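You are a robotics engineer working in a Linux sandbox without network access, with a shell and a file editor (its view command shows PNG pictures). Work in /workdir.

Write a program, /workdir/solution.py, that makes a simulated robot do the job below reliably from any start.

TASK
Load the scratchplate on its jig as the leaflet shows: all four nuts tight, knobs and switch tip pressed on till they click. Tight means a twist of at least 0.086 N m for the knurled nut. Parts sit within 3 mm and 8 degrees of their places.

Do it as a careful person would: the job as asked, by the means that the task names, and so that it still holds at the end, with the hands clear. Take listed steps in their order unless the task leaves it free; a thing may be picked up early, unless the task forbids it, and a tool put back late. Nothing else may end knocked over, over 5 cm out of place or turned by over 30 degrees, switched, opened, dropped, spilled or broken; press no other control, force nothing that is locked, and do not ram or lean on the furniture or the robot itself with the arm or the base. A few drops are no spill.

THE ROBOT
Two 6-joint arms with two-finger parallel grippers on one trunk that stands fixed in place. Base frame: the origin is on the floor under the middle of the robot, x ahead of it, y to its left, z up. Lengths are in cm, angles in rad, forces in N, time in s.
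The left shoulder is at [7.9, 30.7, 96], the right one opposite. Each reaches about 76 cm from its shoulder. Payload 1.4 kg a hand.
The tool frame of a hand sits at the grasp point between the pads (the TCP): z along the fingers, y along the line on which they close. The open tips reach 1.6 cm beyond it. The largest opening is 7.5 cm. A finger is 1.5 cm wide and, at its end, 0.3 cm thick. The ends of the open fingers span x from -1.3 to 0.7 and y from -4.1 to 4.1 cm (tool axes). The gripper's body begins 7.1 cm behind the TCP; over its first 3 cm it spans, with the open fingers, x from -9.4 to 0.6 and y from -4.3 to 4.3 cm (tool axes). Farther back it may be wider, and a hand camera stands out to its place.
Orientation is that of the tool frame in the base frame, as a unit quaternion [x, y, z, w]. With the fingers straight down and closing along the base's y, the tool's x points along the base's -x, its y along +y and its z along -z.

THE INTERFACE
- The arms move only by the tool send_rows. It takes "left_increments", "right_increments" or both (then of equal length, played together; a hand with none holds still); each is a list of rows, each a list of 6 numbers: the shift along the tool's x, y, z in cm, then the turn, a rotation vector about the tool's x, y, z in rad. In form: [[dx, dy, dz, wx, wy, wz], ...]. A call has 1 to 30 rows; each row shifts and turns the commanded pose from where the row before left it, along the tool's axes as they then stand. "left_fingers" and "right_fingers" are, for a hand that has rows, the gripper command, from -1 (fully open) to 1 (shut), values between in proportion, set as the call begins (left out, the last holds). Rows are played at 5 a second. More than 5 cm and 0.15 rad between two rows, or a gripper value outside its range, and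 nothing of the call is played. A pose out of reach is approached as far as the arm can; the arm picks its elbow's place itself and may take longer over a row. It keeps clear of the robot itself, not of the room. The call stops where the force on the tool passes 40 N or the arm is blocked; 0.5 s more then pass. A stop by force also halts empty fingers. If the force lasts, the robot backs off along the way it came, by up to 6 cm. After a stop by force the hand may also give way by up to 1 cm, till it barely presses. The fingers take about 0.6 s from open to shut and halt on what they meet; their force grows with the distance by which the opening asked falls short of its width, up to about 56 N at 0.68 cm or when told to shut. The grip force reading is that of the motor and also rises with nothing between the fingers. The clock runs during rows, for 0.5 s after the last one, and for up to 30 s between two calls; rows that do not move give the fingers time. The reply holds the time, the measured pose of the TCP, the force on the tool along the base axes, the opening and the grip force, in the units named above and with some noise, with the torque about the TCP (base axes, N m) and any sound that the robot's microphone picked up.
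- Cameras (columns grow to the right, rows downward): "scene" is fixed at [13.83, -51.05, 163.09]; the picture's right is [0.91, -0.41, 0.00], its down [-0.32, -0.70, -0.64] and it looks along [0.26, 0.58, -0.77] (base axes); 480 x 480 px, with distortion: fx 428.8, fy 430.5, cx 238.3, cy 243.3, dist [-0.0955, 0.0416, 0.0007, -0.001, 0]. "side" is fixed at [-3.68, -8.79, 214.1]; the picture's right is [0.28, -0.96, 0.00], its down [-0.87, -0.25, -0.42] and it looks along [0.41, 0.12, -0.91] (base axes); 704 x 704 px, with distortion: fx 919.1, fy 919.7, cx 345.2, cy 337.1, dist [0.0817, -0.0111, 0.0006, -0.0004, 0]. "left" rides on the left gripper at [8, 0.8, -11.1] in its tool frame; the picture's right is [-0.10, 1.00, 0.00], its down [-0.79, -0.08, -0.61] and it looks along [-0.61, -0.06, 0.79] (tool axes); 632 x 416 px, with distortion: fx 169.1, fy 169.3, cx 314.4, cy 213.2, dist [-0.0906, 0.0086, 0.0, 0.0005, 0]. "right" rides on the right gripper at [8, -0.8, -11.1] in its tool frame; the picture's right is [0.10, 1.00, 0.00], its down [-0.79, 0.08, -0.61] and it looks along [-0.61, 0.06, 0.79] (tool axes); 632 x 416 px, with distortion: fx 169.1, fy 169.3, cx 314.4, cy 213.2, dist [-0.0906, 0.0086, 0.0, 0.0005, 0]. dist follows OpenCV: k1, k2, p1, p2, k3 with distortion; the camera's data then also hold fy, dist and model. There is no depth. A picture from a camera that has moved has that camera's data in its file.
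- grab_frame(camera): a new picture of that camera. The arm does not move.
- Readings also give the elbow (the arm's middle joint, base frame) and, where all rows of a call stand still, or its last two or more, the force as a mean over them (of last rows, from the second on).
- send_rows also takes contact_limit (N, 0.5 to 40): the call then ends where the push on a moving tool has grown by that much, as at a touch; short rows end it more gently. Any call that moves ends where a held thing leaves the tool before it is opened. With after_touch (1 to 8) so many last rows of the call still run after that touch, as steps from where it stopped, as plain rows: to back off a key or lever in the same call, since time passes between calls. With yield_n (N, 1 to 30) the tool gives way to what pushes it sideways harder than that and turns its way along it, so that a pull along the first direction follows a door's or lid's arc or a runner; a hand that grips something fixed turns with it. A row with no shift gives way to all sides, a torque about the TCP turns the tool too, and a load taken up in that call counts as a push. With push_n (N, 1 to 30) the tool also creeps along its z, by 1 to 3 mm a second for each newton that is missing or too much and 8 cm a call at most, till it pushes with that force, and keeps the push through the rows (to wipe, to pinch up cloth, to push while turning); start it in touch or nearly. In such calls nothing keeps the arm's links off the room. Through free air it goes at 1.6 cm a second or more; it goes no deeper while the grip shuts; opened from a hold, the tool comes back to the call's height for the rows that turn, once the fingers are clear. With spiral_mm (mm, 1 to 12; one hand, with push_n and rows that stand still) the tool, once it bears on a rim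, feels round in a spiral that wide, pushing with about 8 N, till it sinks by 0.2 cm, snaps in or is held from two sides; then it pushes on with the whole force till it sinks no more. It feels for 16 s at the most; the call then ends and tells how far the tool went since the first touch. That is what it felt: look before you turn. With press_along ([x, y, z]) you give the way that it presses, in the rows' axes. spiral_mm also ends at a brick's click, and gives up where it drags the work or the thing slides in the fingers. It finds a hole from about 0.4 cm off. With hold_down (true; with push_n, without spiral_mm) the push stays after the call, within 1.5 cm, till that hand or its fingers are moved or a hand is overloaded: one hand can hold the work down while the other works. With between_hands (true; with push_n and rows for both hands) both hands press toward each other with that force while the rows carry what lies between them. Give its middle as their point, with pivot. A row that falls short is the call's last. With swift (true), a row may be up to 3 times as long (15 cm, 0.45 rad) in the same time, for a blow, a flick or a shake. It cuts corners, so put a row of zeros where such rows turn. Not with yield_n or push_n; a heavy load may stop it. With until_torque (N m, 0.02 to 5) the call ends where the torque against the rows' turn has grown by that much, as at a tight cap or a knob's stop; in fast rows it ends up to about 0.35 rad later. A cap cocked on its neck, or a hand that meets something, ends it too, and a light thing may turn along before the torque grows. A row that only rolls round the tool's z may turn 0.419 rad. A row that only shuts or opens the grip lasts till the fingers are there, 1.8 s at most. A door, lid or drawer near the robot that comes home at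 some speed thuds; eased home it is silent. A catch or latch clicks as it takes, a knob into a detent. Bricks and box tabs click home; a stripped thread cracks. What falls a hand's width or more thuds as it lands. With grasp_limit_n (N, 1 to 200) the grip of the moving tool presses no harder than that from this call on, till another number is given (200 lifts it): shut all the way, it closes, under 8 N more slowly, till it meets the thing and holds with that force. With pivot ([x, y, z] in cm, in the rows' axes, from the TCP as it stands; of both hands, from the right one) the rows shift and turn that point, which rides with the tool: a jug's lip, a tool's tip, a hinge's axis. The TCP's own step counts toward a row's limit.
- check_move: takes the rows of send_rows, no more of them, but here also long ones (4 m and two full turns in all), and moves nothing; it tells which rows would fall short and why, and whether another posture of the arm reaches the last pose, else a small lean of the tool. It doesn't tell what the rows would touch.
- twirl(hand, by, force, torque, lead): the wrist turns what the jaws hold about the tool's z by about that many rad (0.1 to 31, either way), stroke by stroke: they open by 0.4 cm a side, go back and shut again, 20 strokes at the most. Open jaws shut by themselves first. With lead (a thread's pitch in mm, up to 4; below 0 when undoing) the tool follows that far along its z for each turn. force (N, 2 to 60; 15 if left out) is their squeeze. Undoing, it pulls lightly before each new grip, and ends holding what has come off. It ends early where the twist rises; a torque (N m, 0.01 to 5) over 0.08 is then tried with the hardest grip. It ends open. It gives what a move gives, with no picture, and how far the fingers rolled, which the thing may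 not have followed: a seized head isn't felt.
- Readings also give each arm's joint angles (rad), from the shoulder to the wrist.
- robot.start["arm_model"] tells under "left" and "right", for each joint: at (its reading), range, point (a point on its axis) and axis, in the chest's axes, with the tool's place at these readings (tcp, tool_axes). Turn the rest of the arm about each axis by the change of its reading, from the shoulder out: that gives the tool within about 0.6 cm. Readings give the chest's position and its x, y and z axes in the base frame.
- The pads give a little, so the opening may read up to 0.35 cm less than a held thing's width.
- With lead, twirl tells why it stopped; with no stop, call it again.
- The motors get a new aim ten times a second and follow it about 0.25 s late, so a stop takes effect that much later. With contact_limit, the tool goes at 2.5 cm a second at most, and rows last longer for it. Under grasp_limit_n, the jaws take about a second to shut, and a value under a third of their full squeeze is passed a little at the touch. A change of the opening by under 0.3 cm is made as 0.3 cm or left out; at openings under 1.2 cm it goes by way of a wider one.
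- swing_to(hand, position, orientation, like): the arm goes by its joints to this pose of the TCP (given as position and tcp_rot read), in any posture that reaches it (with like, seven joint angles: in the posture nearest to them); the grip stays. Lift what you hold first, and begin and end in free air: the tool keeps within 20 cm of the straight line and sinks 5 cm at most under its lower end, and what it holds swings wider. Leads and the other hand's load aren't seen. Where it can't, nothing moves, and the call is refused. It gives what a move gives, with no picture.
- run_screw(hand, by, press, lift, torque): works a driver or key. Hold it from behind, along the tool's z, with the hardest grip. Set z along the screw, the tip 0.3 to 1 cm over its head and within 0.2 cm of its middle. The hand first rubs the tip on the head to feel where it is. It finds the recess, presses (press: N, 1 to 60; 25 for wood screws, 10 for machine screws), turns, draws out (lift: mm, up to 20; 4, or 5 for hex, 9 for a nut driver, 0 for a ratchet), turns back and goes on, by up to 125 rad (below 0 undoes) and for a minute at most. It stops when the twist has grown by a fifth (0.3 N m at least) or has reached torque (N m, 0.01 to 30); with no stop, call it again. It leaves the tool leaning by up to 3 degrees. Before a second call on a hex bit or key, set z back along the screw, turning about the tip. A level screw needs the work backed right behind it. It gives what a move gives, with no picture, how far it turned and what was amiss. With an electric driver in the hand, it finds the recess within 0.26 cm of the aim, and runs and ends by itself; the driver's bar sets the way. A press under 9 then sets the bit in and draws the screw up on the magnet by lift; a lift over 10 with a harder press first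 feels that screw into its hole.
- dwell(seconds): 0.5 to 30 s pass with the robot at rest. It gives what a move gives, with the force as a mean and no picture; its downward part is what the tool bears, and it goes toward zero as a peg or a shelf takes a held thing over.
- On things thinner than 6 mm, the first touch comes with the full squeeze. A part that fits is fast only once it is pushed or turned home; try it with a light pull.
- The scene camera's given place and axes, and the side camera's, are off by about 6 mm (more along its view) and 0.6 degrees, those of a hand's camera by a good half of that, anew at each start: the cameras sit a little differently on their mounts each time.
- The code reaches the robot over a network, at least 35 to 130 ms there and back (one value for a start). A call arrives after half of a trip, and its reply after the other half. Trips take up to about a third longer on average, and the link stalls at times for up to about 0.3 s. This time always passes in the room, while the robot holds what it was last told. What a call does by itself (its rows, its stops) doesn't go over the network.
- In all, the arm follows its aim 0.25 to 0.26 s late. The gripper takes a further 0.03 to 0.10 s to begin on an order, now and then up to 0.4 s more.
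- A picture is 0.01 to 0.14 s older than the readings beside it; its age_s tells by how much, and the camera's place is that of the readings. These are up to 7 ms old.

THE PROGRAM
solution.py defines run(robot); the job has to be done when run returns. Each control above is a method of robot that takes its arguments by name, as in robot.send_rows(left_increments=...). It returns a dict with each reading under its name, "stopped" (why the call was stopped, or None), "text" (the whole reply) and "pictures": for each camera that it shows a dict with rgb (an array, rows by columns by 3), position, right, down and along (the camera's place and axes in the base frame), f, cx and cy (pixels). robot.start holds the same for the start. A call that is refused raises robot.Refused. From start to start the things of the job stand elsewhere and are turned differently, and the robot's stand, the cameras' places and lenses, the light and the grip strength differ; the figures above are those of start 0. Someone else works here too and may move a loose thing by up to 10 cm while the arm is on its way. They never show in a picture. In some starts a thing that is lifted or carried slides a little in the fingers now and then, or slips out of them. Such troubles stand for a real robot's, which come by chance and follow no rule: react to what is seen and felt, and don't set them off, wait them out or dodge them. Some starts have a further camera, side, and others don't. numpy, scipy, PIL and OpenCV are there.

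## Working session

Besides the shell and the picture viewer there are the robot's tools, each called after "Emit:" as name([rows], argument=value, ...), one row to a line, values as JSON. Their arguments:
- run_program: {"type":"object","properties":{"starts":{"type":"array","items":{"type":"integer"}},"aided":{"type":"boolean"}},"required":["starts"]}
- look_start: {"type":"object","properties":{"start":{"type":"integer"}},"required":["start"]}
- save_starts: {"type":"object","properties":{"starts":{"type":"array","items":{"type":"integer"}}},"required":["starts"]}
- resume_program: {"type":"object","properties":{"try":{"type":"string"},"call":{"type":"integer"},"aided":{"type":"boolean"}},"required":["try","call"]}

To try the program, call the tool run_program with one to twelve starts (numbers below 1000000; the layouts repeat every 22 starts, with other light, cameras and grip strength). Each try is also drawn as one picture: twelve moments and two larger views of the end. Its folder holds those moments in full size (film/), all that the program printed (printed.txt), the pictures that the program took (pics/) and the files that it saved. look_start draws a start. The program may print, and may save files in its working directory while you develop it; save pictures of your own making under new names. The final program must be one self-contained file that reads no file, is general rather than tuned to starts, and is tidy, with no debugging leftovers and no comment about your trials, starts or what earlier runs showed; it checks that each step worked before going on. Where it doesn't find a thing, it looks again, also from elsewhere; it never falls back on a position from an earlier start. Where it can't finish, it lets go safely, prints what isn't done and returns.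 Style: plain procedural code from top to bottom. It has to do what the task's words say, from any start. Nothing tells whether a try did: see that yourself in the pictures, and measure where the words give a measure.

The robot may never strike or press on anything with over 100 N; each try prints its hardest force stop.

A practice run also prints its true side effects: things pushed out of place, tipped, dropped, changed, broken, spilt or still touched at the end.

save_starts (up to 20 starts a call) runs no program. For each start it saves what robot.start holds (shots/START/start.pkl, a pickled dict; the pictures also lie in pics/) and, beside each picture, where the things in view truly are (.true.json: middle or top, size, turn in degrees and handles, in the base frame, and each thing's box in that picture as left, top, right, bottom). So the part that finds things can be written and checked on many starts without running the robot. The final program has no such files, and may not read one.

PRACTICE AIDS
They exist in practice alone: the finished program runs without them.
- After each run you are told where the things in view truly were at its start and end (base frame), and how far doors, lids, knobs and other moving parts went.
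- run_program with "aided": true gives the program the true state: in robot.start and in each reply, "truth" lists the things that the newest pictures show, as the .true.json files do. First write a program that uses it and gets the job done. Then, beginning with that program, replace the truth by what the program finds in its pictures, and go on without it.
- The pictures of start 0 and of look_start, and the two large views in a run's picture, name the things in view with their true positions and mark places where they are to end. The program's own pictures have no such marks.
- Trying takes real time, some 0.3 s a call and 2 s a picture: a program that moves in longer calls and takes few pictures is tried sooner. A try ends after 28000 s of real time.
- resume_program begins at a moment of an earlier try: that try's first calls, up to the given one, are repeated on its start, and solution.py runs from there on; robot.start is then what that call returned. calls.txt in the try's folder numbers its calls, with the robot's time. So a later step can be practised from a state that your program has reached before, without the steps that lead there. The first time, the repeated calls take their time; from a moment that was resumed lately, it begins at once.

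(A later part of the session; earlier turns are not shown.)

```bash
cd /workdir && cat src/d_plan.py
```

```text
# ---------------------------------------------------------------- the room

POSTS = [(6.8, 10.4), (7.0, -5.6), (-6.2, 10.4)]
POST_TOP = 3.6
MAP_CELL = 0.1
MAP_X, MAP_Y = np.arange(-45, 30, MAP_CELL), np.arange(-70, 40, MAP_CELL)
MARGINS = (0.1, 0.25, 0.5)

# The robot's own beam and its left pedestal as boxes. Balls round the wrist and round the hand: their middles, and
# the radii that they need toward the robot and toward the wall.
ROBOT_BOXES = np.array([[(-6, -42.6, 78.7), (15.1, 42.6, 85)], [(-6, 24.4, 80), (9.6, 35.6, 98.5)]])
WRIST_BALLS = [((0, 0, 0), 4.3, 3.3), ((4.5, 0, 0), 4.3, 3.5), ((0, 0, 7.4), 4.3, 4.0)]
HAND_BALLS = [((8.5, 0, -11.5), 3.3, 2.1)] + [((x, side * y, z), *radii) for side in (1, -1) for x, y, z, *radii in (
    (0, 4, -8.5, 3.7, 1.5), (-8.5, 4, -8.5, 3.7, 1.5), (0, 3.5, 0.5, 2.7, -np.inf), (-3, 4.5, -4, 2.85, -np.inf))]


def cells(points):
    return (np.clip((points[..., 0] - MAP_X[0]) / MAP_CELL + 0.5, 0, len(MAP_X) - 1).astype(int),
            np.clip((points[..., 1] - MAP_Y[0]) / MAP_CELL + 0.5, 0, len(MAP_Y) - 1).astype(int))


def round_kernel(radius):
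    return cv2.getStructuringElement(cv2.MORPH_ELLIPSE, (2 * int(round(radius / MAP_CELL)) + 1,) * 2)


def paint(parts):
    """A map of the heights of the jig and of some parts."""
    blocks = [(JIG_TOP, JIG_OUTLINE)] + [(POST_TOP, disc(1.2, post)) for post in POSTS]
    for part in parts:
        for solid in bodies(part["kind"]):
            points = apply(part["pose"], corners(solid))
            blocks.append((points[:, 2].max(), points[:, :2]))
    heights = np.zeros((len(MAP_X), len(MAP_Y)), np.float32)
    for height, outline in sorted(blocks, key=lambda block: block[0]):
        spots = np.round((outline - [MAP_X[0], MAP_Y[0]])[:, ::-1] / MAP_CELL * 16).astype(np.int32)
        cv2.fillConvexPoly(heights, cv2.convexHull(spots), float(height), shift=4)
    return heights


def level_tops():
    """A map of the heights of what a part can lie on."""
    return paint([part for part in state["parts"] if part["kind"] in ("plate", "strip")])


def support(point):
    return float(level_tops()[cells(np.asarray(point))])


def map_room(views):
    """Find the bare bench top, the wall at its side, and what else stands on it."""
    layers = [colour_layer([view], "green", 0.0, MAP_X[::4], MAP_Y[::4]) for view in views]
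    green = cv2.resize(np.sort(layers, 0)[-2], (len(MAP_Y), len(MAP_X))) > 0.45
    near = (MAP_X > -22) & (MAP_X < 5)
    state["wall"] = MAP_Y[green[near].mean(0) > 0.4].max(initial=14.0) + 0.3
    front = MAP_X[green[:, (MAP_Y > -40) & (MAP_Y < 14)].mean(1) > 0.5].min(initial=-10.0)
    known = cv2.dilate(paint(state["parts"]), round_kernel(1.5)) + cv2.dilate(paint([]), round_kernel(4.0)) > 0
    other = (~green & ~known & (MAP_X > front + 1.5)[:, None] & (MAP_Y < state["wall"] - 1.5)).astype(np.uint8)
    thin, bulky = (cv2.morphologyEx(other, cv2.MORPH_OPEN, round_kernel(radius)) for radius in (0.4, 1.5))
    state["stand"] = paint([part for part in state["parts"] if part["kind"] == "plate"]) > paint([])
    state["ground"] = np.minimum(2.5 * MAP_CELL * cv2.distanceTransform(bulky, cv2.DIST_L2, 3)
                                 + np.float32(0.7) * thin, 14)
    state["ground"][:, MAP_Y > state["wall"]] = 99
    loose = [part for part in state["parts"] if part["kind"] not in ("plate", "strip")]
    state["bare"] = green | (cv2.dilate(paint(loose) - paint([]), round_kernel(1.0)) > 0) & (state["ground"] == 0)


def height_maps(but=None):
    """Heights of everything but one part, widened by each of the margins."""
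    heights = np.maximum(state["ground"], paint([part for part in state["parts"] if part is not but]))
    return [cv2.dilate(heights, round_kernel(margin)) for margin in MARGINS]


def finger_probes(levels, spacing):
    rows = []
    for z in levels:
        back, thick = (np.interp(-z, (-1.6, 1.16, 4.84, 7), values)
                       for values in ((-0.5, -2.9, -6.3, -7.5), (0.28, 0.76, 2.3, 2.6)))
        rows += [(0.63, 0, z), (0.63, thick / 2, z), (back, 0, z)]
        rows += [(0.63 + share * (back - 0.63), thick + share * (0.28 - thick), z)
                 for share in np.linspace(0, 1, int((0.63 - back) / spacing) + 2)]
    return np.array(rows)


TIP_PROBES = finger_probes((1.6, 1.3, 1.0, 0.6, 0.2, -0.3, -0.8, -1.4), 0.3)
ROOT_PROBES = finger_probes(np.arange(-2.0, -7.0, -0.8), 0.9)
BODY_PROBES = np.array([(x, y, z) for x in np.linspace(0.7, -9.4, 7) for y in np.linspace(-4.6, 4.6, 7) for z in (-7, -10.2)]
                       + [(x, y, z) for x, z in ((3, -10.5), (5, -10.8), (7, -11.2), (9.0, -10.3), (10.5, -12.2)) for y in (-2.1, 0, 2.1)])


def clearance(poses, opening, maps, extra=np.zeros((0, 3))):
    """How many of the margins the hand, and extra points in its frame, keep at each pose."""
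    def clear(points, layers, gap):
        spots = np.einsum("kij,nj->kni", poses[:, :3, :3], points) + poses[:, None, :3, 3]
        index = cells(spots)
        return sum((spots[..., 2] > layer[index] + gap).all(1).astype(int) for layer in layers)

    tips, roots = (np.vstack([on_finger(probes, side, opening) for side in (1, -1)]) for probes in (TIP_PROBES, ROOT_PROBES))
    return (clear(np.vstack([tips, extra]), maps, 0.02) * clear(roots, maps[2:], 0.2)
            * clear(BODY_PROBES, maps[2:], 0.4))


def arm_room(hand, poses):
    """The arm's slack at bench poses; negative also where it would meet the wall or the robot, or was blocked lately."""
    reads = read_pose(hand, poses)
    joints = inverse(hand, reads)[0]
    link = shift(apply(reads, WRIST)) @ turn(2, joints[:, 0]) @ turn(1, joints[:, 1:4].sum(1) - np.pi)
    room, bench = slack(hand, reads), inv(state["bench"] @ to_pose(state[hand]["errors"][:6]))
    for frames, balls in ((link, WRIST_BALLS), (reads, HAND_BALLS)):
        for point, to_robot, to_wall in balls:
            middle = apply(frames, point)
            mirrored = middle * [1, SIDE[hand], 1]
            gaps = [np.linalg.norm(mirrored - np.clip(mirrored, *block), axis=1) - to_robot for block in ROBOT_BOXES]
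            room = np.minimum(room, 0.15 * np.min(gaps + [state["wall"] - apply(bench, middle)[:, 1] - to_wall], 0))
    for posture in state[hand]["barred"]:
        room = np.minimum(room, np.linalg.norm(joints - posture, axis=1) - 0.08)
    return room


def raised(pose, by):
    return shift(0, 0, by) @ pose


def merit(hand, poses, opening, maps):
    """How good tool poses are to come down to; minus infinity where they are not possible."""
    scores = np.full(len(poses), -np.inf)
    room = arm_room(hand, poses)
    good = np.flatnonzero(room > 0.08)
    if len(good):
        room = np.minimum(room[good], arm_room(hand, raised(poses[good], 6)) + 0.05)
        margins = clearance(poses[good], opening, maps) * (room > 0.08)
        scores[good] = np.array([-np.inf, -2.0, -0.7, 0.0])[margins] + 5 * (np.minimum(room, 0.4) - 0.4)
    return scores


# ------------------------------------------------------------------ travel

PARKING = {"left": (28, 30, 95), "right": (28, -38, 95)}


def outward(hand, point):
    """The heading from an arm's shoulder to a bench point."""
    way = np.asarray(point)[:2] - apply(inv(state["bench"]), [6, 30 * SIDE[hand], 96])[:2]
    return np.arctan2(way[1], way[0])


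def easiest(hand, corner, heading=None):
    """The pose at a place that the arm takes most easily."""
    leans = np.arange(-0.5, 0.9, 0.1)
    poses = hand_pose(corner, outward(hand, corner) if heading is None else heading, leans)
    return poses[np.argmax(np.minimum(arm_room(hand, poses), 0.45) - 0.1 * abs(leans - 0.15))]


def held_probes(hand):
    part = state[hand]["held"]
    if part is None:
        return np.zeros((0, 3))
    return apply(part["grip"], np.vstack([edge_points(solid["outline"], height, 0.5)[:, 0] for solid in bodies(part["kind"])
                                          for height in (solid["bottom"], solid["top"])]))


def by_joints(hand, start, end):
    """Bench poses between two, with all joints turning evenly."""
    first, last = inverse(hand, read_pose(hand, np.array([start, end])))[0]
    count = int(max(norm(corner_of(end) - corner_of(start)) / 2.6, norm(last - first) / 0.12)) + 2
    return list(true_pose(hand, forward(hand, np.linspace(first, last, count + 1)[1:-1])))


def crossings(hand, up, over):
    """Ways from one pose to another, as lists of poses between them, the plainest first."""
    yield []
    yield by_joints(hand, up, over)
    middle = (corner_of(up) + corner_of(over)) / 2
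    for nearer, higher in ((0, 0), (0, 4), (8, 4), (16, 8)):
        via = easiest(hand, middle + apply(turn(2, outward(hand, middle)), (-nearer, 0, higher)))
        yield by_joints(hand, up, via) + [via] + by_joints(hand, via, over)


def travel(hand, goal, opening=None, settled=True):
    """Go straight up, across at a safe height and straight down to a pose."""
    arm = state[hand]
    start, maps, extra = arm["aim"], height_maps(arm["held"]), held_probes(hand)
    a, b = corner_of(start), corner_of(goal)
    width = max(reading(hand, "gripper_width"), opening or 0)
    floor = min(0.03, arm_room(hand, np.array([start, goal])).min() - 0.03)
    for below, margins in ((0.7, 3), (0.3, 1)):
        for height in (0, 4, 5.5, 7, 8.5, 10, 12, 15, 19):
            up, over = raised(start, max(0, height - a[2])), raised(goal, max(0, height - b[2]))
            ends = np.array([up, over])
            if arm_room(hand, ends).min() < floor or clearance(raised(ends, -below), width, maps, extra).min() < margins:
                continue
            for via in crossings(hand, up, over):
                corners_on_way = [up] + via + [over]
                path = np.array(sum((between(p, q, 0.7) for p, q in zip(corners_on_way, corners_on_way[1:])), []))
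                if arm_room(hand, path).min() > floor and clearance(raised(path, -below), width, maps, extra).min() >= margins:
                    poses = [up, up] * int(height > a[2]) + via + [over] + [over, goal] * int(height > b[2])
                    arm["parked"] = False
                    if settle(hand, *poses, within=0.15, opening=opening) if settled else move(hand, *poses, opening=opening):
                        return
                    raise barring(hand, goal, "the arm was stopped on its way")
    raise barring(hand, goal, "there is no free way")


def barring(hand, goal, why):
    """Keep the planning away from a pose that the arm did not get to; returns the exception that says so."""
    state[hand]["barred"].append(inverse(hand, read_pose(hand, goal))[0])
    return Blocked(why)


def back_off():
    """After an arm was blocked, move it a little: up if it is low, else to where it has most room."""
    for hand in SIDE:
        if not state[hand]["parked"]:
            here = where(hand)
            ways = np.array([(0, 0, 3)] if corner_of(here)[2] < 7 else
                            [(x, y, z) for x in (-2, 0, 2) for y in (-2, 0, 2) for z in (0, 2)])
            way = state["bench"][:3, :3] @ ways[np.argmax(arm_room(hand, shift(ways) @ here))]
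            play(hand, [shift(way * share) @ state[hand]["command"] for share in (0.3, 0.7, 1, 1)])
            state[hand]["aim"] = where(hand)


def park(hand):
    """Put an arm up and out of the other one's way."""
    if not state[hand]["parked"]:
        goal = true_pose(hand, hand_pose(PARKING[hand], 0, 0))
        halfway = (corner_of(state[hand]["aim"]) + corner_of(goal)) / 2
        if corner_of(state[hand]["aim"])[2] < 14:
            travel(hand, easiest(hand, [*halfway[:2], 15.0]), settled=False)
        move(hand, goal, step=4)
        state[hand]["parked"] = True


# ------------------------------------------------------------------- grips

PAD = np.array([(0.62, 0, 1.6), (-0.49, 0, 1.57), (-1.3, 0, 0.64), (-1.3, 0, -1.16), (0.64, 0, -1.16)])
ALONG, ACROSS, ANY_WAY = (0, np.pi), (-np.pi / 2, np.pi / 2), np.arange(24) * np.pi / 12

LEANS = (*np.arange(-0.6, 0.65, 0.1), *np.arange(0.7, 1.01, 0.05))
HANDY = (-18, -5)
OFF_MIDDLE = (0, -1.2, 1.2, -2.0, 2.0, -2.6, 2.6)

# Where each kind may be held: the place (x, y), the lowest point of the fingers, the height of the contact,
# the width, the headings, and how much worse it is than the best grip.
GRIPS = {
    "pickup": [(x, 0, 0.65, 1.55, 1.39, ALONG, 0.5 * abs(x)) for x in OFF_MIDDLE] + [(0, 0, 0.65, 1.55, 6.6, ACROSS, 1.5)],
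    "cap": [(x, 0, 0.6, 1.3, 1.84, ALONG, 0.5 * abs(x)) for x in OFF_MIDDLE] + [(0, 0, 0.6, 1.3, 6.98, ACROSS, 2.0)],
    "switch": [(0, 0, 1.75, 2.25, 1.76, ALONG, 0), (0, 0, 1.75, 2.25, 1.53, ACROSS, 0), (0, 0, 2.62, 3.0, 0.87, ANY_WAY, 1.2)],
    "jack": [(0, 0, 1.4, 1.9, 1.85, ALONG, 0), (0, 0, 1.4, 1.9, 2.35, ACROSS, 0), (0, 0, 2.28, 2.7, 0.91, ANY_WAY, 1.2)],
    "pot": [(0, 0, 0.55, 1.0, 2.38, np.add.outer(ALONG, (-0.2, 0, 0.2)).ravel(), 0),
            (0, 0, 1.42, 1.9, 0.86, ANY_WAY, 0.5)],
    "plate": [(0.4, 4.8, -0.3, 0.1, 3.68, (0,), 0.3), (0.4, -0.8, -0.3, 0.1, 3.68, (0,), 0)],
    "nut": [(0, 0, -0.2, 0.2, 1.52, ANY_WAY, 0), (0, 0, 0.04, 0.25, 1.52, ANY_WAY, 0.6)],
    "knob": [(0, 0, 0.35, 0.8, 1.9, ANY_WAY, 0)],
    "tip": [(0, 0, 0.5, 0.9, 0.84, ANY_WAY, 0)],
}


def pad_pose(lean, floor, contact):
    """Tool pose, heading along x, whose pads end at a floor and have their middle on the z axis at the contact."""
    pose = hand_pose((0, 0, 0), 0, lean)
    outline = apply(pose, PAD)
    pose, outline = raised(pose, floor - outline[:, 2].min()), outline + [0, 0, floor - outline[:, 2].min()]
    crossings = [p[0] + (q[0] - p[0]) * (contact - p[2]) / (q[2] - p[2])
                 for p, q in zip(outline, np.roll(outline, -1, 0)) if (p[2] - contact) * (q[2] - contact) < 0]
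    lowest = outline[outline[:, 2] < floor + (contact - floor) / 3, 0].mean()
    return shift(-(0.7 * np.mean(crossings) + 0.3 * lowest), 0, 0) @ pose


def grips(kind, tight):
    """Ways to hold a kind: tool poses in its frame, widths and merits. tight adds poorer ones for narrow places."""
    offsets = [(0, 0)] + [(-0.33, 0), (0.3, 0), (0, 0.35), (-0.33, 0.35)] * tight
    rows = [(flat(x, y, heading) @ shift(forth, 0, up) @ pad_pose(lean, floor, contact), width,
             -worse - 0.8 * abs(lean - 0.15) - 2 * (abs(forth) + up))
            for x, y, floor, contact, width, headings, worse in GRIPS[kind] for forth, up in offsets if up < contact - floor
            for lean in LEANS for heading in headings]
    return [np.array(column) for column in zip(*rows)]


def merits(hand, poses, openings, maps):
    scores = np.zeros(len(poses))
    for opening in np.unique(openings):
        scores[openings == opening] = merit(hand, poses[openings == opening], min(opening, FULL_OPENING), maps)
    return scores


def approaches(hand, pose, ways, maps, slants=()):
    """For each way to hold a part at a pose: the merit, the tool's pose and its opening when it comes down.

    The hand may also come at one of some slants, rolled and turned; the part then rights itself between the pads."""
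    tools, widths = pose @ ways[0], ways[1]
    options = [(0.0, tools, widths + 1.1), (-0.8, tools, widths + 0.6)]
    options += [(np.where(widths < 3, -2.0, -np.inf), tools @ shift(0, aside, 0), widths + 1.2) for aside in (-0.48, 0.48)]
    pads = shift(apply(tools, (0, 0, 1.3))) @ turn(2, np.arctan2(tools[:, 1, 1], tools[:, 0, 1]) - np.pi / 2)
    may_sink = np.clip(corner_of(tools)[:, 2] - pose[2, 3] - 0.05, 0, 0.4)
    for bank, skew in slants:
        for gap, worse in ((1.2, 0.8), (0.8, 2.0)):
            openings = widths + gap + 2 * abs(skew)
            lifts = shift(0, 0, np.maximum(openings / 2 * np.sin(abs(bank)) - may_sink, 0))
            options.append((np.where(widths < 3, -worse - 18 * bank ** 2 - 4 * abs(skew), -np.inf),
                            lifts @ pads @ turn(2, skew) @ turn(0, bank) @ inv(pads) @ tools, openings))
    scores = np.array([bonus + merits(hand, poses, openings, maps) for bonus, poses, openings in options])
    best = np.argmax(scores, 0), np.arange(len(tools))
    poses, openings = (np.array([option[k] for option in options])[best] for k in (1, 2))
    return scores[best], inv(pose) @ poses, openings


def slants_for(kind, tight):
    """The rolls and turns of the hand that a kind puts up with."""
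    long = kind in ("pickup", "cap")
    banks = (-0.4, -0.22, 0, 0.22, 0.4) * long or (-0.52, -0.38, -0.22, 0.22, 0.38, 0.52) * (tight and kind not in ("plate", "nut"))
    return [(bank, skew) for bank in banks for skew in ((-0.4, -0.2, 0, 0.2, 0.4) if long and tight else (0,)) if bank or skew]


def twins(kind, pose):
    """The poses in which a kind looks the same."""
    return pose @ turn(2, np.arange(0, 2 * np.pi - 0.01, np.pi / 12 if kind in ROUND else PERIODS.get(kind, np.pi)))


def best_move(hand, start, targets, ways, maps):
    """The best way from some approaches to one of some targets; its merit is minus infinity if there is none."""
    scores, tools, openings = start
    usable = np.flatnonzero(np.isfinite(scores))
    best = dict(merit=-np.inf)
    for target in targets if len(usable) else ():
        total = (scores + ways[2])[usable] + merits(hand, target @ ways[0][usable], ways[1][usable] + 0.6, maps)
        if total.max() > best["merit"]:
            k = usable[np.argmax(total)]
            best = dict(merit=total.max(), hand=hand, approach=tools[k], opening=min(openings[k], FULL_OPENING),
                        grip=ways[0][k], width=ways[1][k], target=target)
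    return best


def free_places(kind, stance, maps, count=10):
    """Poses in which a kind, standing as it does about the origin, fits on the bare bench: a group for each handy spot."""
    room = cv2.distanceTransform((state["bare"] & (maps[0] == 0)).astype(np.uint8), cv2.DIST_L2, 3) * MAP_CELL
    points = points_of(kind, stance)[:, :2]
    outline = edge_points(points[ConvexHull(points).vertices], 0, 0.6)[:, 0]
    spots = np.stack(np.meshgrid(np.arange(-27, 6.0), np.arange(-46, 18.0), indexing="ij"), -1).reshape(-1, 2)
    spots, yaws = spots[room[cells(spots)] > 0.8], np.arange(12) * np.pi / 6
    gaps = np.array([room[cells(spots[:, None] + apply(turn(2, yaw), outline)[:, :2])].min(1) for yaw in yaws]).T
    costs = np.linalg.norm(spots - HANDY, axis=1) - 5 * np.minimum(gaps, 2.0).mean(1)
    chosen = []
    for k in np.argsort(costs):
        if len(chosen) < count and gaps[k].max() > 0.5 and all(norm(spots[k] - spots[other]) > 5.5 for other in chosen):
            chosen.append(k)
    return [flat(*spots[k], yaws[gaps[k] > 0.5]) @ stance for k in chosen]


def stops(part, maps):
    """Groups of poses in which a part can be set down on its way, the likeliest group first."""
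    kind = part["kind"]
    if kind == "plate":
        x, y = part["pose"][:2, 3]
        ways = [(dx, dy) for dx in np.arange(0, -10, -1.0) for dy in (0, 1, 2)]
        return [[resting(kind, x + dx, y + dy, yaw) for yaw in (0, -0.15, -0.3)]
                for dx, dy in sorted(ways, key=lambda way: way[0] ** 2 + 5 * way[1] ** 2)]
    period = 0.1 if kind in ROUND else PERIODS.get(kind, np.pi)
    return [group[(yaw_of(group) + 0.01) % (2 * np.pi) < period] for group in free_places(kind, np.eye(4), maps)]


def plan_drag(part, targets, ways, maps):
    """The best way to drag a flat-topped part with the fingertips to where it is easier to take."""
    pose, base, top = part["pose"], bodies(part["kind"])[0], bodies(part["kind"])[-1]
    free = (maps[0] == 0).astype(np.uint8)
    room = (cv2.distanceTransform(free, cv2.DIST_L2, 3) - cv2.distanceTransform(1 - free, cv2.DIST_L2, 3)) * MAP_CELL
    outline = apply(pose, base["rim"][:, 0])
    spots = apply(pose, (top["rim"][:, 0] - 0.3 * top["rim"][:, 2])[::2] + [0, 0, top["top"]])
    index, heading, lean = (grid.ravel() for grid in np.meshgrid(
        np.arange(len(spots)), np.arange(-1.2, 1.21, 0.2), np.arange(0.1, 0.95, 0.1)))
    tools = {hand: hand_pose(spots[index], outward(hand, pose[:3, 3]) + heading, lean) for hand in SIDE}
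    starts = {hand: merit(hand, tools[hand], 0.0, maps) - lean - (hand == "right") for hand in SIDE}
    best = dict(merit=-np.inf)
    for length in (3, 5.5, 8):
        for angle in np.pi + np.arange(-7, 9) * np.pi / 8:
            way = np.array([np.cos(angle), np.sin(angle), 0])
            gaps = room[cells(outline + np.linspace(0, length, 12)[:, None, None] * way)].min(1)
            if gaps.min() < min(gaps[0], 0.5) - 0.1 or not state["bare"][cells(pose[:3, 3] + length * way)]:
                continue
            ahead = apply(inv(pose), spots + 1.3 * way)
            steady = (ahead @ base["planes"][:-2, :3].T + base["planes"][:-2, 3]).max(1) < 0
            for hand in SIDE:
                scores = np.where(steady[index], starts[hand], -np.inf)
                likely = np.argsort(-scores)[:150]
                scores = np.min([scores[likely]] + [merit(hand, shift(share * length * way) @ tools[hand][likely], 0.0, maps)
                                                    for share in (0.33, 0.67, 1)], 0) - 1.5 - 0.1 * length
                if scores.max() > best["merit"]:
                    start = approaches("left", shift(length * way) @ pose, ways, maps)
                    onward = max(best_move("left", start, targets, ways, maps)["merit"], (start[0] + ways[2]).max() - 2, -7)
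                    if 0.5 * scores.max() + onward > best["merit"]:
                        best = dict(merit=0.5 * scores.max() + onward, hand=hand, drag=length * way, final=False,
                                    approach=inv(pose) @ tools[hand][likely[np.argmax(scores)]])
    return best


def plan_move(part, target, tight=False):
    """The next move that brings a part to a target: straight there, or to a place where it can be taken anew."""
    kind, maps = part["kind"], height_maps(part)
    ways, targets = grips(kind, tight), twins(kind, target)
    starts = {hand: approaches(hand, part["pose"], ways, maps, slants_for(kind, tight)) for hand in SIDE}
    plan = dict(best_move("left", starts["left"], targets, ways, maps), final=True)
    for group in stops(part, maps) if plan["merit"] < -2.5 else ():
        for stop in group:
            firsts = [best_move(hand, starts[hand], twins(kind, stop), ways, maps) for hand in SIDE]
            first = max(firsts, key=lambda option: option["merit"] - 0.3 * (option.get("hand") == "right"))
            if first["merit"] - 1.0 > plan["merit"]:
                onward = max(best_move("left", approaches("left", stop, ways, maps), targets, ways, maps)["merit"], -9)
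                total = min(first["merit"], onward) + 0.3 * max(first["merit"], onward) - 1.0
                if total > plan["merit"]:
                    plan = dict(first, merit=total, final=False, onward=onward)
        if plan.get("onward", -9) > -1.6 and plan["merit"] > -8.0:
            break
    if plan["merit"] < -3.2 and not tight and kind in ("pickup", "cap", "knob") and part.get("drags", 0) < 3:
        plan = max(plan, plan_drag(part, targets, ways, maps), key=lambda option: option["merit"])
    if plan["merit"] < -5 and not tight:
        plan = max(plan, plan_move(part, target, True), key=lambda option: option["merit"])
    if not np.isfinite(plan["merit"]) and not tight:
        raise Trouble("no way was found to take the " + kind)
    return plan


def plan_righting(part):
    """The next move for a fallen part: nearly a quarter turn toward upright, or to a place where there is room for that."""
    kind, pose, maps = part["kind"], part["pose"], height_maps(part)
    body = corners(max(bodies(kind), key=lambda solid: ConvexHull(corners(solid)).volume))
    middle, top = apply(pose, body.mean(0)), pose[:3, 2] if pose[2, 2] > -0.8 else pose[:3, 1]
    lying = grounded(kind, turn(2, -np.arctan2(top[1], top[0])) @ shift(-middle) @ pose)
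    standing = grounded(kind, turn(1, -1.3) @ lying, 0.05)
    contact, (length, width, _) = apply(lying, body.mean(0))[2], np.ptp(apply(lying, body), axis=0)
    rows = [(inv(lying) @ flat(x, 0, heading) @ pad_pose(lean, max(0.06, contact - 0.55), contact), size,
             -2 * x - 0.5 * abs(lean - 0.15) - 4 * max(0, -0.45 - lean) - (headings is ACROSS))
            for headings, size, places in ((ALONG, width, (0, 0.2, 0.4)), (ACROSS, length, (0,))) if size < 7
            for x in places for heading in headings for lean in np.arange(-0.65, 0.9, 0.05)]
    ways = [np.array(column) for column in zip(*rows)]
    turning = [ways[0], ways[1], np.where(ways[1] == width, ways[2], -np.inf)]

    def best(starts, targets, ways):
        return max((best_move(hand, starts[hand], targets, ways, maps) for hand in SIDE),
                   key=lambda option: option["merit"] - 0.7 * (option.get("hand") == "right"))

    groups, rising = free_places(kind, lying, maps, 6), inv(lying) @ standing
    starts = {hand: approaches(hand, pose, ways, maps) for hand in SIDE}
    plan = best(starts, [stop @ rising for group in groups for stop in group], turning)
    starts = {hand: approaches(hand, pose, ways, maps, [(0, -0.3), (0, 0.3)]) for hand in SIDE}
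    for group in groups:
        for stop in group if plan["merit"] < -3.5 else ():
            first = best(starts, [stop], ways)
            if first["merit"] - 1.5 > plan["merit"]:
                onward = best({hand: approaches(hand, stop, ways, maps) for hand in SIDE}, group @ rising, turning)
                if min(first["merit"], onward["merit"]) - 1.5 > plan["merit"]:
                    plan = dict(first, merit=min(first["merit"], onward["merit"]) - 1.5)
    if not np.isfinite(plan["merit"]):
        raise Trouble("no way was found to stand the %s up" % kind)
    return dict(plan, final=False)
```

```bash
cd /workdir && cat src/e_hands.py
```

```text
# ------------------------------------------------------------------ survey

LOOKOUTS = {"left": [(-8, 6), (-19, 9), (-19, -6), (-19, -22), (-19, -38), (-6, -32), (-4, -14)],
            "right": [(-14, -20), (-6, -22), (-6, -38), (-20, -40), (-20, -26)]}


def lookout(hand, spot, height=13.0):
    """A pose within reach that has the hand's camera as nearly as may be over a spot."""
    heading = outward(hand, spot)
    back, lean = (grid.ravel() for grid in np.meshgrid(np.arange(0, 40, 2.0), (-0.3, -0.15, 0, 0.15, 0.3), indexing="ij"))
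    poses = hand_pose((0, 0, height), heading, lean)
    way = np.array(spot) - np.outer(back, [np.cos(heading), np.sin(heading)]) - apply(poses, (8, 0, -11))[:, :2]
    poses = shift(*way.T) @ poses
    return poses[np.argmax(arm_room(hand, poses) > 0.1)]


def vantage(hand, point, bearing):
    """A free pose from which the hand's camera sees a point closely and slantwise from a bearing, or None."""
    heading, lean, slant, distance = (grid.ravel() for grid in np.meshgrid(
        np.arange(24) * np.pi / 12, np.arange(-0.3, 1.0, 0.15), (0.6, 0.75, 0.9), (13.0, 15.0, 17.0, 20.0, 23.0), indexing="ij"))
    way = np.stack([np.cos(bearing) * np.cos(slant), np.sin(bearing) * np.cos(slant), np.sin(slant)], -1)
    cameras = hand_pose((0, 0, 0), heading, lean) @ state[hand]["mount"]
    cameras[:, :3, 3] = point + way * distance[:, None]
    poses, (right, down, along) = cameras @ inv(state[hand]["mount"]), apply(inv(cameras), point).T
    framed = (abs(right) < 1.45 * along) & (down > -0.95 * along) & (down < 0.25 * abs(right) - 0.12 * along)
    maps = height_maps()
    scores = merit(hand, raised(poses, -0.7), FULL_OPENING, maps) - 0.25 * distance - 2 * slant
    scores[~framed | (clearance(raised(poses, -0.8), FULL_OPENING, maps) < 3)] = -np.inf
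    return poses[np.argmax(scores)] if np.isfinite(scores.max()) else None


def take_turn(hand):
    """Get the other arm out of the way. The right one is calibrated when it is first needed."""
    park("right" if hand == "left" else "left")
    if hand == "right" and not state[hand]["practised"]:
        state[hand]["practised"] = True
        look_round(hand, LOOKOUTS[hand][:2])
        practise(hand)


def view_from(hand, pose, opening=FULL_OPENING):
    """A list with the view from a pose; it is empty if the arm does not get there."""
    try:
        travel(hand, pose, opening, settled=False)
    except Blocked:
        back_off()
        return []
    return [look(hand)]


def look_round(hand, spots, height=13.0):
    """Views from over some spots."""
    take_turn(hand)
    return [view for spot in spots for view in view_from(hand, lookout(hand, spot, height))]


def practise(hand):
    """Views of the jig in varied postures, which teach the arm its errors."""
    views = []
    for corner, heading, opening in (((-2, -4, 8), -0.5, 5.0), ((2, 4, 8), 0.4, 3.5), ((-12, -8, 9), 0.7, 7.5),
                                     ((-14, 2, 9), -0.9, 6.0), ((-16, -14, 9), 1.3, 7.5)):
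        pose = easiest(hand, corner, heading)
        if arm_room(hand, pose[None])[0] > 0.1:
            views += view_from(hand, pose, opening)
    return views


def of_kind(kind, placed=None):
    return [part for part in state["parts"] if part["kind"] == kind and placed in (None, part["placed"])]


def add_missing(views, least, region=BENCH_REGION):
    """Add the parts that the views show and that are not known yet; True if none is missing then."""
    for kind, count in COUNTS.items():
        missing = count - len(of_kind(kind))
        if missing:
            state["parts"] += [part for score, part in identify(views, kind, state["parts"], region)[:missing] if score > least]
    return all(len(of_kind(kind)) == count for kind, count in COUNTS.items())


def survey():
    """Find the jig, calibrate the left arm on it, and find the parts and the room round them."""
    park("right")
    find_jig()
    look("left")
    views = look_round("left", LOOKOUTS["left"]) + practise("left")
    if not add_missing(views, 1.25):
        views += look_round("left", [(2, 10), (4, -16), (-14, 14)], 10.0) + look_round("right", LOOKOUTS["right"])
        add_missing(views, 0.9)
    map_room(views)


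def views_round(point):
    """Close views of a point from two sides."""
    views = []
    for hand in SIDE:
        for aside in (0.8, -0.8, 0.0, 1.5, -1.5, 2.4, -2.4):
            pose = vantage(hand, point, outward(hand, point) + np.pi + aside) if len(views) < 2 else None
            if pose is not None:
                take_turn(hand)
                views += view_from(hand, pose)
    return views


def make_out(part, views, near, refuted):
    """Find a part in any stance, by some views and by close ones of the likeliest places; False if it is not found."""
    kind, fits = part["kind"], []
    for point in blots(views, kind, near, 5):
        others = surroundings(dict(pose=shift(point)))
        pose, fit = fit_stance(nearest_views(views, shift(point), 3), kind, point, others)
        point = centre_of(kind, pose)
        note("  blot", point, fit, pose[2, 2])
        if fit > 0.5 and not any((planes @ [*point, 1]).max() < 0.05 for planes in others):
            fits.append((fit, pose, point, others))
    for _, pose, point, others in sorted(fits, key=lambda one: -one[0])[:3]:
        if all(norm(point - other) > 1.0 for other in refuted):
            refuted.append(point)
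            part["pose"] = pose
            state["parts"].append(part)
            close = views_round(point)
            state["parts"].pop()
            part["pose"], fit = fit_stance(close + nearest_views(views, pose, 3 - len(close)), kind, point, others)
            note("  close", centre_of(kind, part["pose"]), fit, part["pose"][2, 2], len(close), tr(part))
            if fit > 0.75:
                return True
    return False


def seek(part):
    """Look for a part that is not where it was thought to be: near there first, then all over the bench."""
    state["parts"] = [one for one in state["parts"] if one is not part]
    kind, (x, y), views, refuted = part["kind"], part["pose"][:2, 3], [], []
    for hand, spots, least in (("left", [(max(x - 6, -24), min(y + 3, 9)), (max(x - 8, -24), y - 8)], 1.4), ("left", LOOKOUTS["left"], 1.2),
                               ("right", LOOKOUTS["right"], 1.0)):
        views += look_round(hand, spots)
        found = [one for score, one in identify(views, kind, state["parts"], BENCH_REGION)[:1] if score > least] if (
            kind not in COATS or kind == "nut") else []
        if found or kind in COATS and make_out(part, views, (x, y), refuted):
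            part.update(*found, views=[])
            state["parts"].append(part)
            return
    raise Trouble("the %s was not found" % kind)


def inspect_tip(tip):
    """Find from two sides how the switch tip lies or stands, and which of its ends is the open one."""
    for _ in range(4):
        middle, axis = apply(tip["pose"], (0, 0, 0.78)), tip["pose"][:3, 2]
        along = np.arctan2(axis[1], axis[0]) if abs(axis[2]) < 0.8 else outward("left", middle) + 0.75 * np.pi
        views, ends = [], []
        for hand, quarters in (("left", (0, 2)), ("right", (0, 2)), ("left", (1, 3)), ("right", (1, 3))):
            for quarter in quarters if hand == "left" or not ends or quarters[0] else ():
                pose = vantage(hand, middle, along + quarter * np.pi / 2) if len(views) < 2 else None
                if pose is not None and quarter not in ends:
                    take_turn(hand)
                    views += view_from(hand, pose)
                    ends = (ends + [quarter])[:len(views)]
        tip["pose"], miss = fit_tip(views, tip["pose"]) if len(views) > 1 else (tip["pose"], np.inf)
        middle, axis = apply(tip["pose"], (0, 0, 0.78)), tip["pose"][:3, 2]
        rays = [view["pose"][:3, 3] - middle for view in views]
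        end_on = [hollowness(view, middle, axis, 1.56, 0.84) for view, ray in zip(views, rays) if abs(ray @ axis) > 0.48 * norm(ray)]
        note("tip", ends, miss, apply(tip["pose"], (0, 0, 0.78)), axis, end_on)
        if miss < 0.3 and end_on:
            if sum(end * (hollow - 0.085) for hollow, end in end_on) > 0:
                tip["pose"] = tip["pose"] @ shift(0, 0, 1.56) @ turn(0, np.pi)
            tip["views"] = views
            return
        if miss > 0.6:
            seek(tip)
    raise Trouble("the switch tip could not be made out")


# ---------------------------------------------------------- pick and place

SQUEEZE = {"cap": 20, "pickup": 30, "plate": 55, "nut": 30, "switch": 30}


def height_of(part):
    return points_of(part["kind"], part["pose"])[:, 2].max()


def surroundings(part):
    """The solids that may hide a part."""
    near = [one for one in state["parts"] if norm(one["pose"][:2, 3] - part["pose"][:2, 3]) < 16]
    return solids(near, part) + [JIG_BODY["planes"]]


def level_frame(tool, point):
    """Level axes at a point, with y along the line on which the fingers close."""
    return flat(point[0], point[1], np.arctan2(tool[1, 1], tool[0, 1]) - np.pi / 2, point[2])


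def refit_held(hand, view, spread, pose=None):
    """Refine where the held part sits in the hand; returns how well its edges fit."""
    part = state[hand]["held"]
    pose = part["pose"] if pose is None else pose
    frame = level_frame(view["tool"], apply(view["tool"], (0, 0, 1)))
    part["pose"], fit = fit_pose([view], SHAPES[part["kind"]], pose, np.array(spread), surroundings(part), frame)
    part["grip"] = inv(view["tool"]) @ part["pose"]
    return fit


def find_again(part, view):
    """Correct a loose part's pose by a close view; False if the part has to be planned for anew."""
    kind, before = part["kind"], part["pose"]
    if kind == "tip":
        found, miss = fit_tip(part["views"] + [view] * 3, before)
        seen = miss < 0.35 and found[:3, 2] @ before[:3, 2] > 0.9
        note("  tip", miss, to_six(inv(before) @ found))
    else:
        found, edges, colours = pin_down([view], kind, before, 0.7, surroundings(part))
        seen = edges + colours > 0.6
        note("  fit", edges, colours, to_six(inv(before) @ found), view["agree"])
    part["doubted"] = not seen and not part.get("doubted")
    if part["doubted"]:
        (inspect_tip if kind == "tip" else seek)(part)
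    if not seen:
        return not part["doubted"]
    part["pose"] = found
    return norm(found[:3, 3] - before[:3, 3]) < 0.5


def pick(part, plan):
    """Take a part as planned. False if it stood elsewhere or was missed; its pose is then found anew."""
    hand, kind = plan["hand"], part["kind"]
    take_turn(hand)
    tool = part["pose"] @ plan["approach"]
    above = height_of(part) + 0.9 - corner_of(tool)[2]
    travel(hand, raised(tool, above), plan["opening"])
    note("pick", kind, hand, hand_angles(tool))
    if not find_again(part, look(hand)):
        return False
    found = part["pose"]
    tool = found @ plan["approach"]
    move(hand, raised(tool, above - 0.3), tool, step=0.7, shake=6)
    blocked = lag(hand)[2] < -0.3
    width = 0.0 if blocked else fingers(hand, 0, SQUEEZE.get(kind, 45))
    note("  lag", lag(hand), "width", width, plan["width"], reading(hand, "finger_force"), tr(part))
    crosswise = kind == "switch" and upright(part) and min(width, plan["width"]) > 1.35 and (width > 1.59) != (plan["width"] > 1.6)
    if crosswise or not -0.45 < width - plan["width"] < 0.2:
        fingers(hand, plan["opening"])
        move(hand, raised(tool, above))
        part.update(pose=found @ turn(2, crosswise * np.pi / 2), views=[], misses=part.get("misses", 0) + 1)
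        if part["misses"] % 2 == 0 and not crosswise:
            seek(part)
        return False
    state[hand]["held"] = part
    if kind == "nut" and 1.0 < found[2, 3] < 2.0:
        state["parts"].append(dict(kind="peg", pose=shift(*found[:2, 3]), placed=True))
    part.update(grip=inv(where(hand)) @ found, planned=inv(plan["grip"]), width=width, placed=False, views=[], home=found)
    view = look(hand, steady=False)
    guess = view["tool"] @ inv(plan["grip"])
    if np.allclose(plan["grip"][:3, :3], plan["approach"][:3, :3]):
        guess = raised(guess, found[2, 3] - guess[2, 3])
        guess[:3, :3] = found[:3, :3]
        along = level_frame(view["tool"], found[:3, 3])[:3, 0]
        guess[:3, 3] += along * ((found[:3, 3] - guess[:3, 3]) @ along)
    part["grip"] = inv(view["tool"]) @ guess
    if kind != "tip":
        fit = refit_held(hand, view, (0.15, 0.04, 0.03, 0.005, 0.01, 0.04 * (kind not in ROUND)), guess)
        note("  held", fit, to_six(part["grip"] @ plan["grip"]), view["agree"])
    carry(hand, view["tool"])
    points = shown_edges(view, SHAPES[kind], part["pose"], surroundings(part))[:, 0]
    part["looks"] = (points, grain_round(view, part["pose"][None], points)) if len(points) > 10 else None
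    return True


def familiarity(view, part, poses):
    """For each of some poses: how much a view shows the held part there as it looked when it was taken."""
    if part["looks"] is None:
        return np.zeros(len(poses))
    points, grain = part["looks"]
    return (grain_round(view, poses, points) * grain).sum((1, 2, 3)) / ((grain ** 2).sum() + 1)


def slid(hand, view):
    """Find the held part's place in the fingers anew; True if it has slid too far to be put in like that."""
    part = state[hand]["held"]
    if reading(hand, "gripper_width") < min(part["width"] - 0.4, 0.3):
        raise Dropped(hand)
    shape, others, frame = SHAPES[part["kind"]], surroundings(part), level_frame(view["tool"], apply(view["tool"], (0, 0, 1)))
    if part["kind"] == "plate":
        before, (part["pose"], fit) = part["pose"], fit_plate([view], part["pose"], frame)
        part["grip"] = inv(view["tool"]) @ part["pose"]
        note("  plate slid?", fit, to_six(inv(before) @ part["pose"]), tr(part))
        return fit < 0.4 or norm(to_six(inv(before) @ part["pose"]) * [1, 1, 1, 5, 5, 5]) > 0.9
    sinkings = np.arange(0, 0.6, 0.04)
    scores = familiarity(view, part, raised(part["pose"], -sinkings))
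    if scores.max() > max(0.6, scores[0] + 0.03):
        part["pose"] = raised(part["pose"], -sinkings[np.argmax(scores)])
        part["grip"] = inv(view["tool"]) @ part["pose"]
    x, z = (grid.ravel() for grid in np.meshgrid(np.linspace(-0.24, 0.24, 5), np.linspace(-0.24, 0.24, 5)))

    def search(forth, up, pitch):
        poses = frame @ shift(forth + x, 0, up + z) @ turn(1, pitch) @ inv(frame) @ part["pose"]
        scores = (familiarity(view, part, poses) + (part["kind"] != "tip") * edge_scores([view], shape, poses, others)
                  - 0.12 * abs(forth + x) - 0.04 * abs(up + z) - 0.2 * abs(pitch))
        return poses[np.argmax(scores)], scores.max()

    before = search(0, 0, 0)[1]
    found, after = max((search(forth, up, pitch) for forth in (-1.2, -0.6, 0, 0.6, 1.2) for up in (-1.2, -0.6, 0, 0.6)
                        for pitch in (-0.45, -0.3, -0.18, -0.09, 0, 0.09, 0.18, 0.3, 0.45)), key=lambda fit: fit[1])
    note("  slid?", scores[0], scores.max(), sinkings[np.argmax(scores)], before, after, to_six(inv(frame) @ found @ inv(part["pose"]) @ frame)[::2], part["pose"][:3, 3], tr(part))
    if after < before + 0.18:
        return False
    part.update(pose=found, grip=inv(view["tool"]) @ found)
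    return True


def misfit(part, target):
    """How far a part is from a target sideways, and how far it is turned."""
    off = to_six(inv(target) @ part["pose"])
    return norm(off[:2]), abs(off[5]) * (part["kind"] not in ROUND)


def align(hand, target, within=0.07):
    """Bring the held part to a pose in free air, by the picture."""
    part = state[hand]["held"]
    for _ in range(3):
        settle(hand, target @ inv(part["grip"]), within=0.06, tries=2)
        view = look(hand)
        note("  align", to_six(inv(target) @ part["pose"]), view["agree"])
        aside, turned = misfit(part, target)
        if aside < within and turned < 0.01:
            break
    return view


def descend(hand, pose, wiggle=0.04):
    """Go slowly down to a pose, circling a little on the way."""
    start = state[hand]["aim"]
    way = to_six(inv(start) @ pose)
    count = 3 + int(6 * norm(way[:3]))
    path = [shift(wiggle * np.cos(k), wiggle * np.sin(k)) @ start @ to_pose(way * k / count) for k in range(1, count)]
    return glide(hand, path + [pose])


def let_go(hand, gap=0.3):
    """Take the pressure off, open a little and go up clear of the part."""
    part = state[hand]["held"]
    move(hand, where(hand), shake=4)
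    fingers(hand, part["width"] + 0.2 + 2 * gap)
    state[hand]["held"] = None
    here = state[hand]["aim"]
    move(hand, raised(here, height_of(part) + 0.9 - corner_of(here)[2]), step=0.8, rest=1)


def set_down(hand, pose):
    """Let the held part down at a pose on the bench."""
    part = state[hand]["held"]
    kind = part["kind"]
    travel(hand, raised(pose, 0.6) @ inv(part["grip"]))
    if slid(hand, look(hand)):
        descend(hand, raised(state[hand]["aim"], points_of(kind, pose)[:, 2].min() - points_of(kind, part["pose"])[:, 2].min() - 0.15))
    else:
        descend(hand, raised(pose, -0.1) @ inv(part["grip"]))
    carry(hand, where(hand))
    let_go(hand)
    middle = points_of(kind, part["pose"]).mean(0)
    if pose[2, 2] > 0.8:
        pose = flat(0, 0, yaw_of(pose), REST_HEIGHTS[kind] if kind == "plate" else support(middle))
    part["pose"] = shift(*(middle - points_of(kind, pose).mean(0))[:2]) @ pose


def put_aside(hand):
    """Put the held part down to take it anew: on a bare place, or else where it was taken from."""
    part = state[hand]["held"]
    kind, maps, home = part["kind"], height_maps(part), part["home"]
    level = grounded(kind, shift(*-home[:2, 3]) @ home, 0.3 * (kind == "nut"))
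    poses = np.vstack([home[None]] + ([] if kind == "plate" else free_places(kind, level, maps)))
    tools = poses @ inv(part["planned"])
    angles = np.array([hand_angles(tool)[0] - outward(hand, tool[:3, 3]) for tool in tools])
    scores = merit(hand, tools, part["width"] + 0.8, maps) - 0.04 * np.linalg.norm(poses[:, :2, 3] - HANDY, axis=1)
    scores[0] = -20
    set_down(hand, poses[np.argmax(scores - 0.3 * abs(wrap(angles)))])


def drag(part, plan):
    """Set the shut fingers on a part's top, drag it over the bench as planned, and look where it has got to."""
    hand, way = plan["hand"], plan["drag"]
    take_turn(hand)
    travel(hand, raised(part["pose"] @ plan["approach"], 1.3), 0.0)
    note("drag", part["kind"], hand, hand_angles(state[hand]["aim"]), way, tr(part))
    if find_again(part, look(hand)):
        tool, part["drags"] = part["pose"] @ plan["approach"], part.get("drags", 0) + 1
        settle(hand, raised(tool, 0.6), within=0.08)
        shares = np.r_[0, 0, 0, np.linspace(0, 1, int(norm(way) / 0.25))]
        glide(hand, shift(np.outer(shares, way)) @ tool, np.minimum(0.15 * np.arange(len(shares)), 0.2 + 0.2 * part["drags"]), 0.5)
        note("  dragged", lag(hand)[:3])
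        move(hand, raised(state[hand]["aim"], 2.0), step=0.6)
        part["pose"] = shift(way) @ part["pose"]
        seek(part)
        note("  now", part["pose"][:3, 3], tr(part))


def bring(part, target, put):
    """Take a part to its place, where put(hand, target) fits it, and cope with what goes wrong on the way."""
    for hand in SIDE:
        state[hand]["barred"] = []
    for _ in range(16):
        try:
            for hand in SIDE:
                if state[hand]["held"]:
                    put_aside(hand)
            if not any(one is part for one in state["parts"]):
                seek(part)
            if part["kind"] == "tip" and not part["views"]:
                inspect_tip(part)
            plan = plan_move(part, target) if upright(part) else plan_righting(part)
            note("plan", part["kind"], plan["hand"], plan["final"], plan["merit"])
            if "drag" in plan:
                drag(part, plan)
            elif not pick(part, plan):
                continue
            elif not plan["final"]:
                set_down(plan["hand"], plan["target"])
                if part["kind"] in COATS and part["home"][2, 2] < 0.8:
                    seek(part)
            elif put(plan["hand"], plan["target"]):
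                part["placed"] = True
                return
        except Dropped as dropped:
            hand = dropped.args[0]
            carry(hand, where(hand))
            note("DROPPED", part["kind"], part["pose"][:3, 3], tr(part))
            state[hand]["held"] = None
            state["parts"] = [one for one in state["parts"] if one is not part]
        except Blocked as blocked:
            note("BLOCKED", blocked)
            back_off()
    raise Trouble("the %s could not be put in its place" % part["kind"])
```

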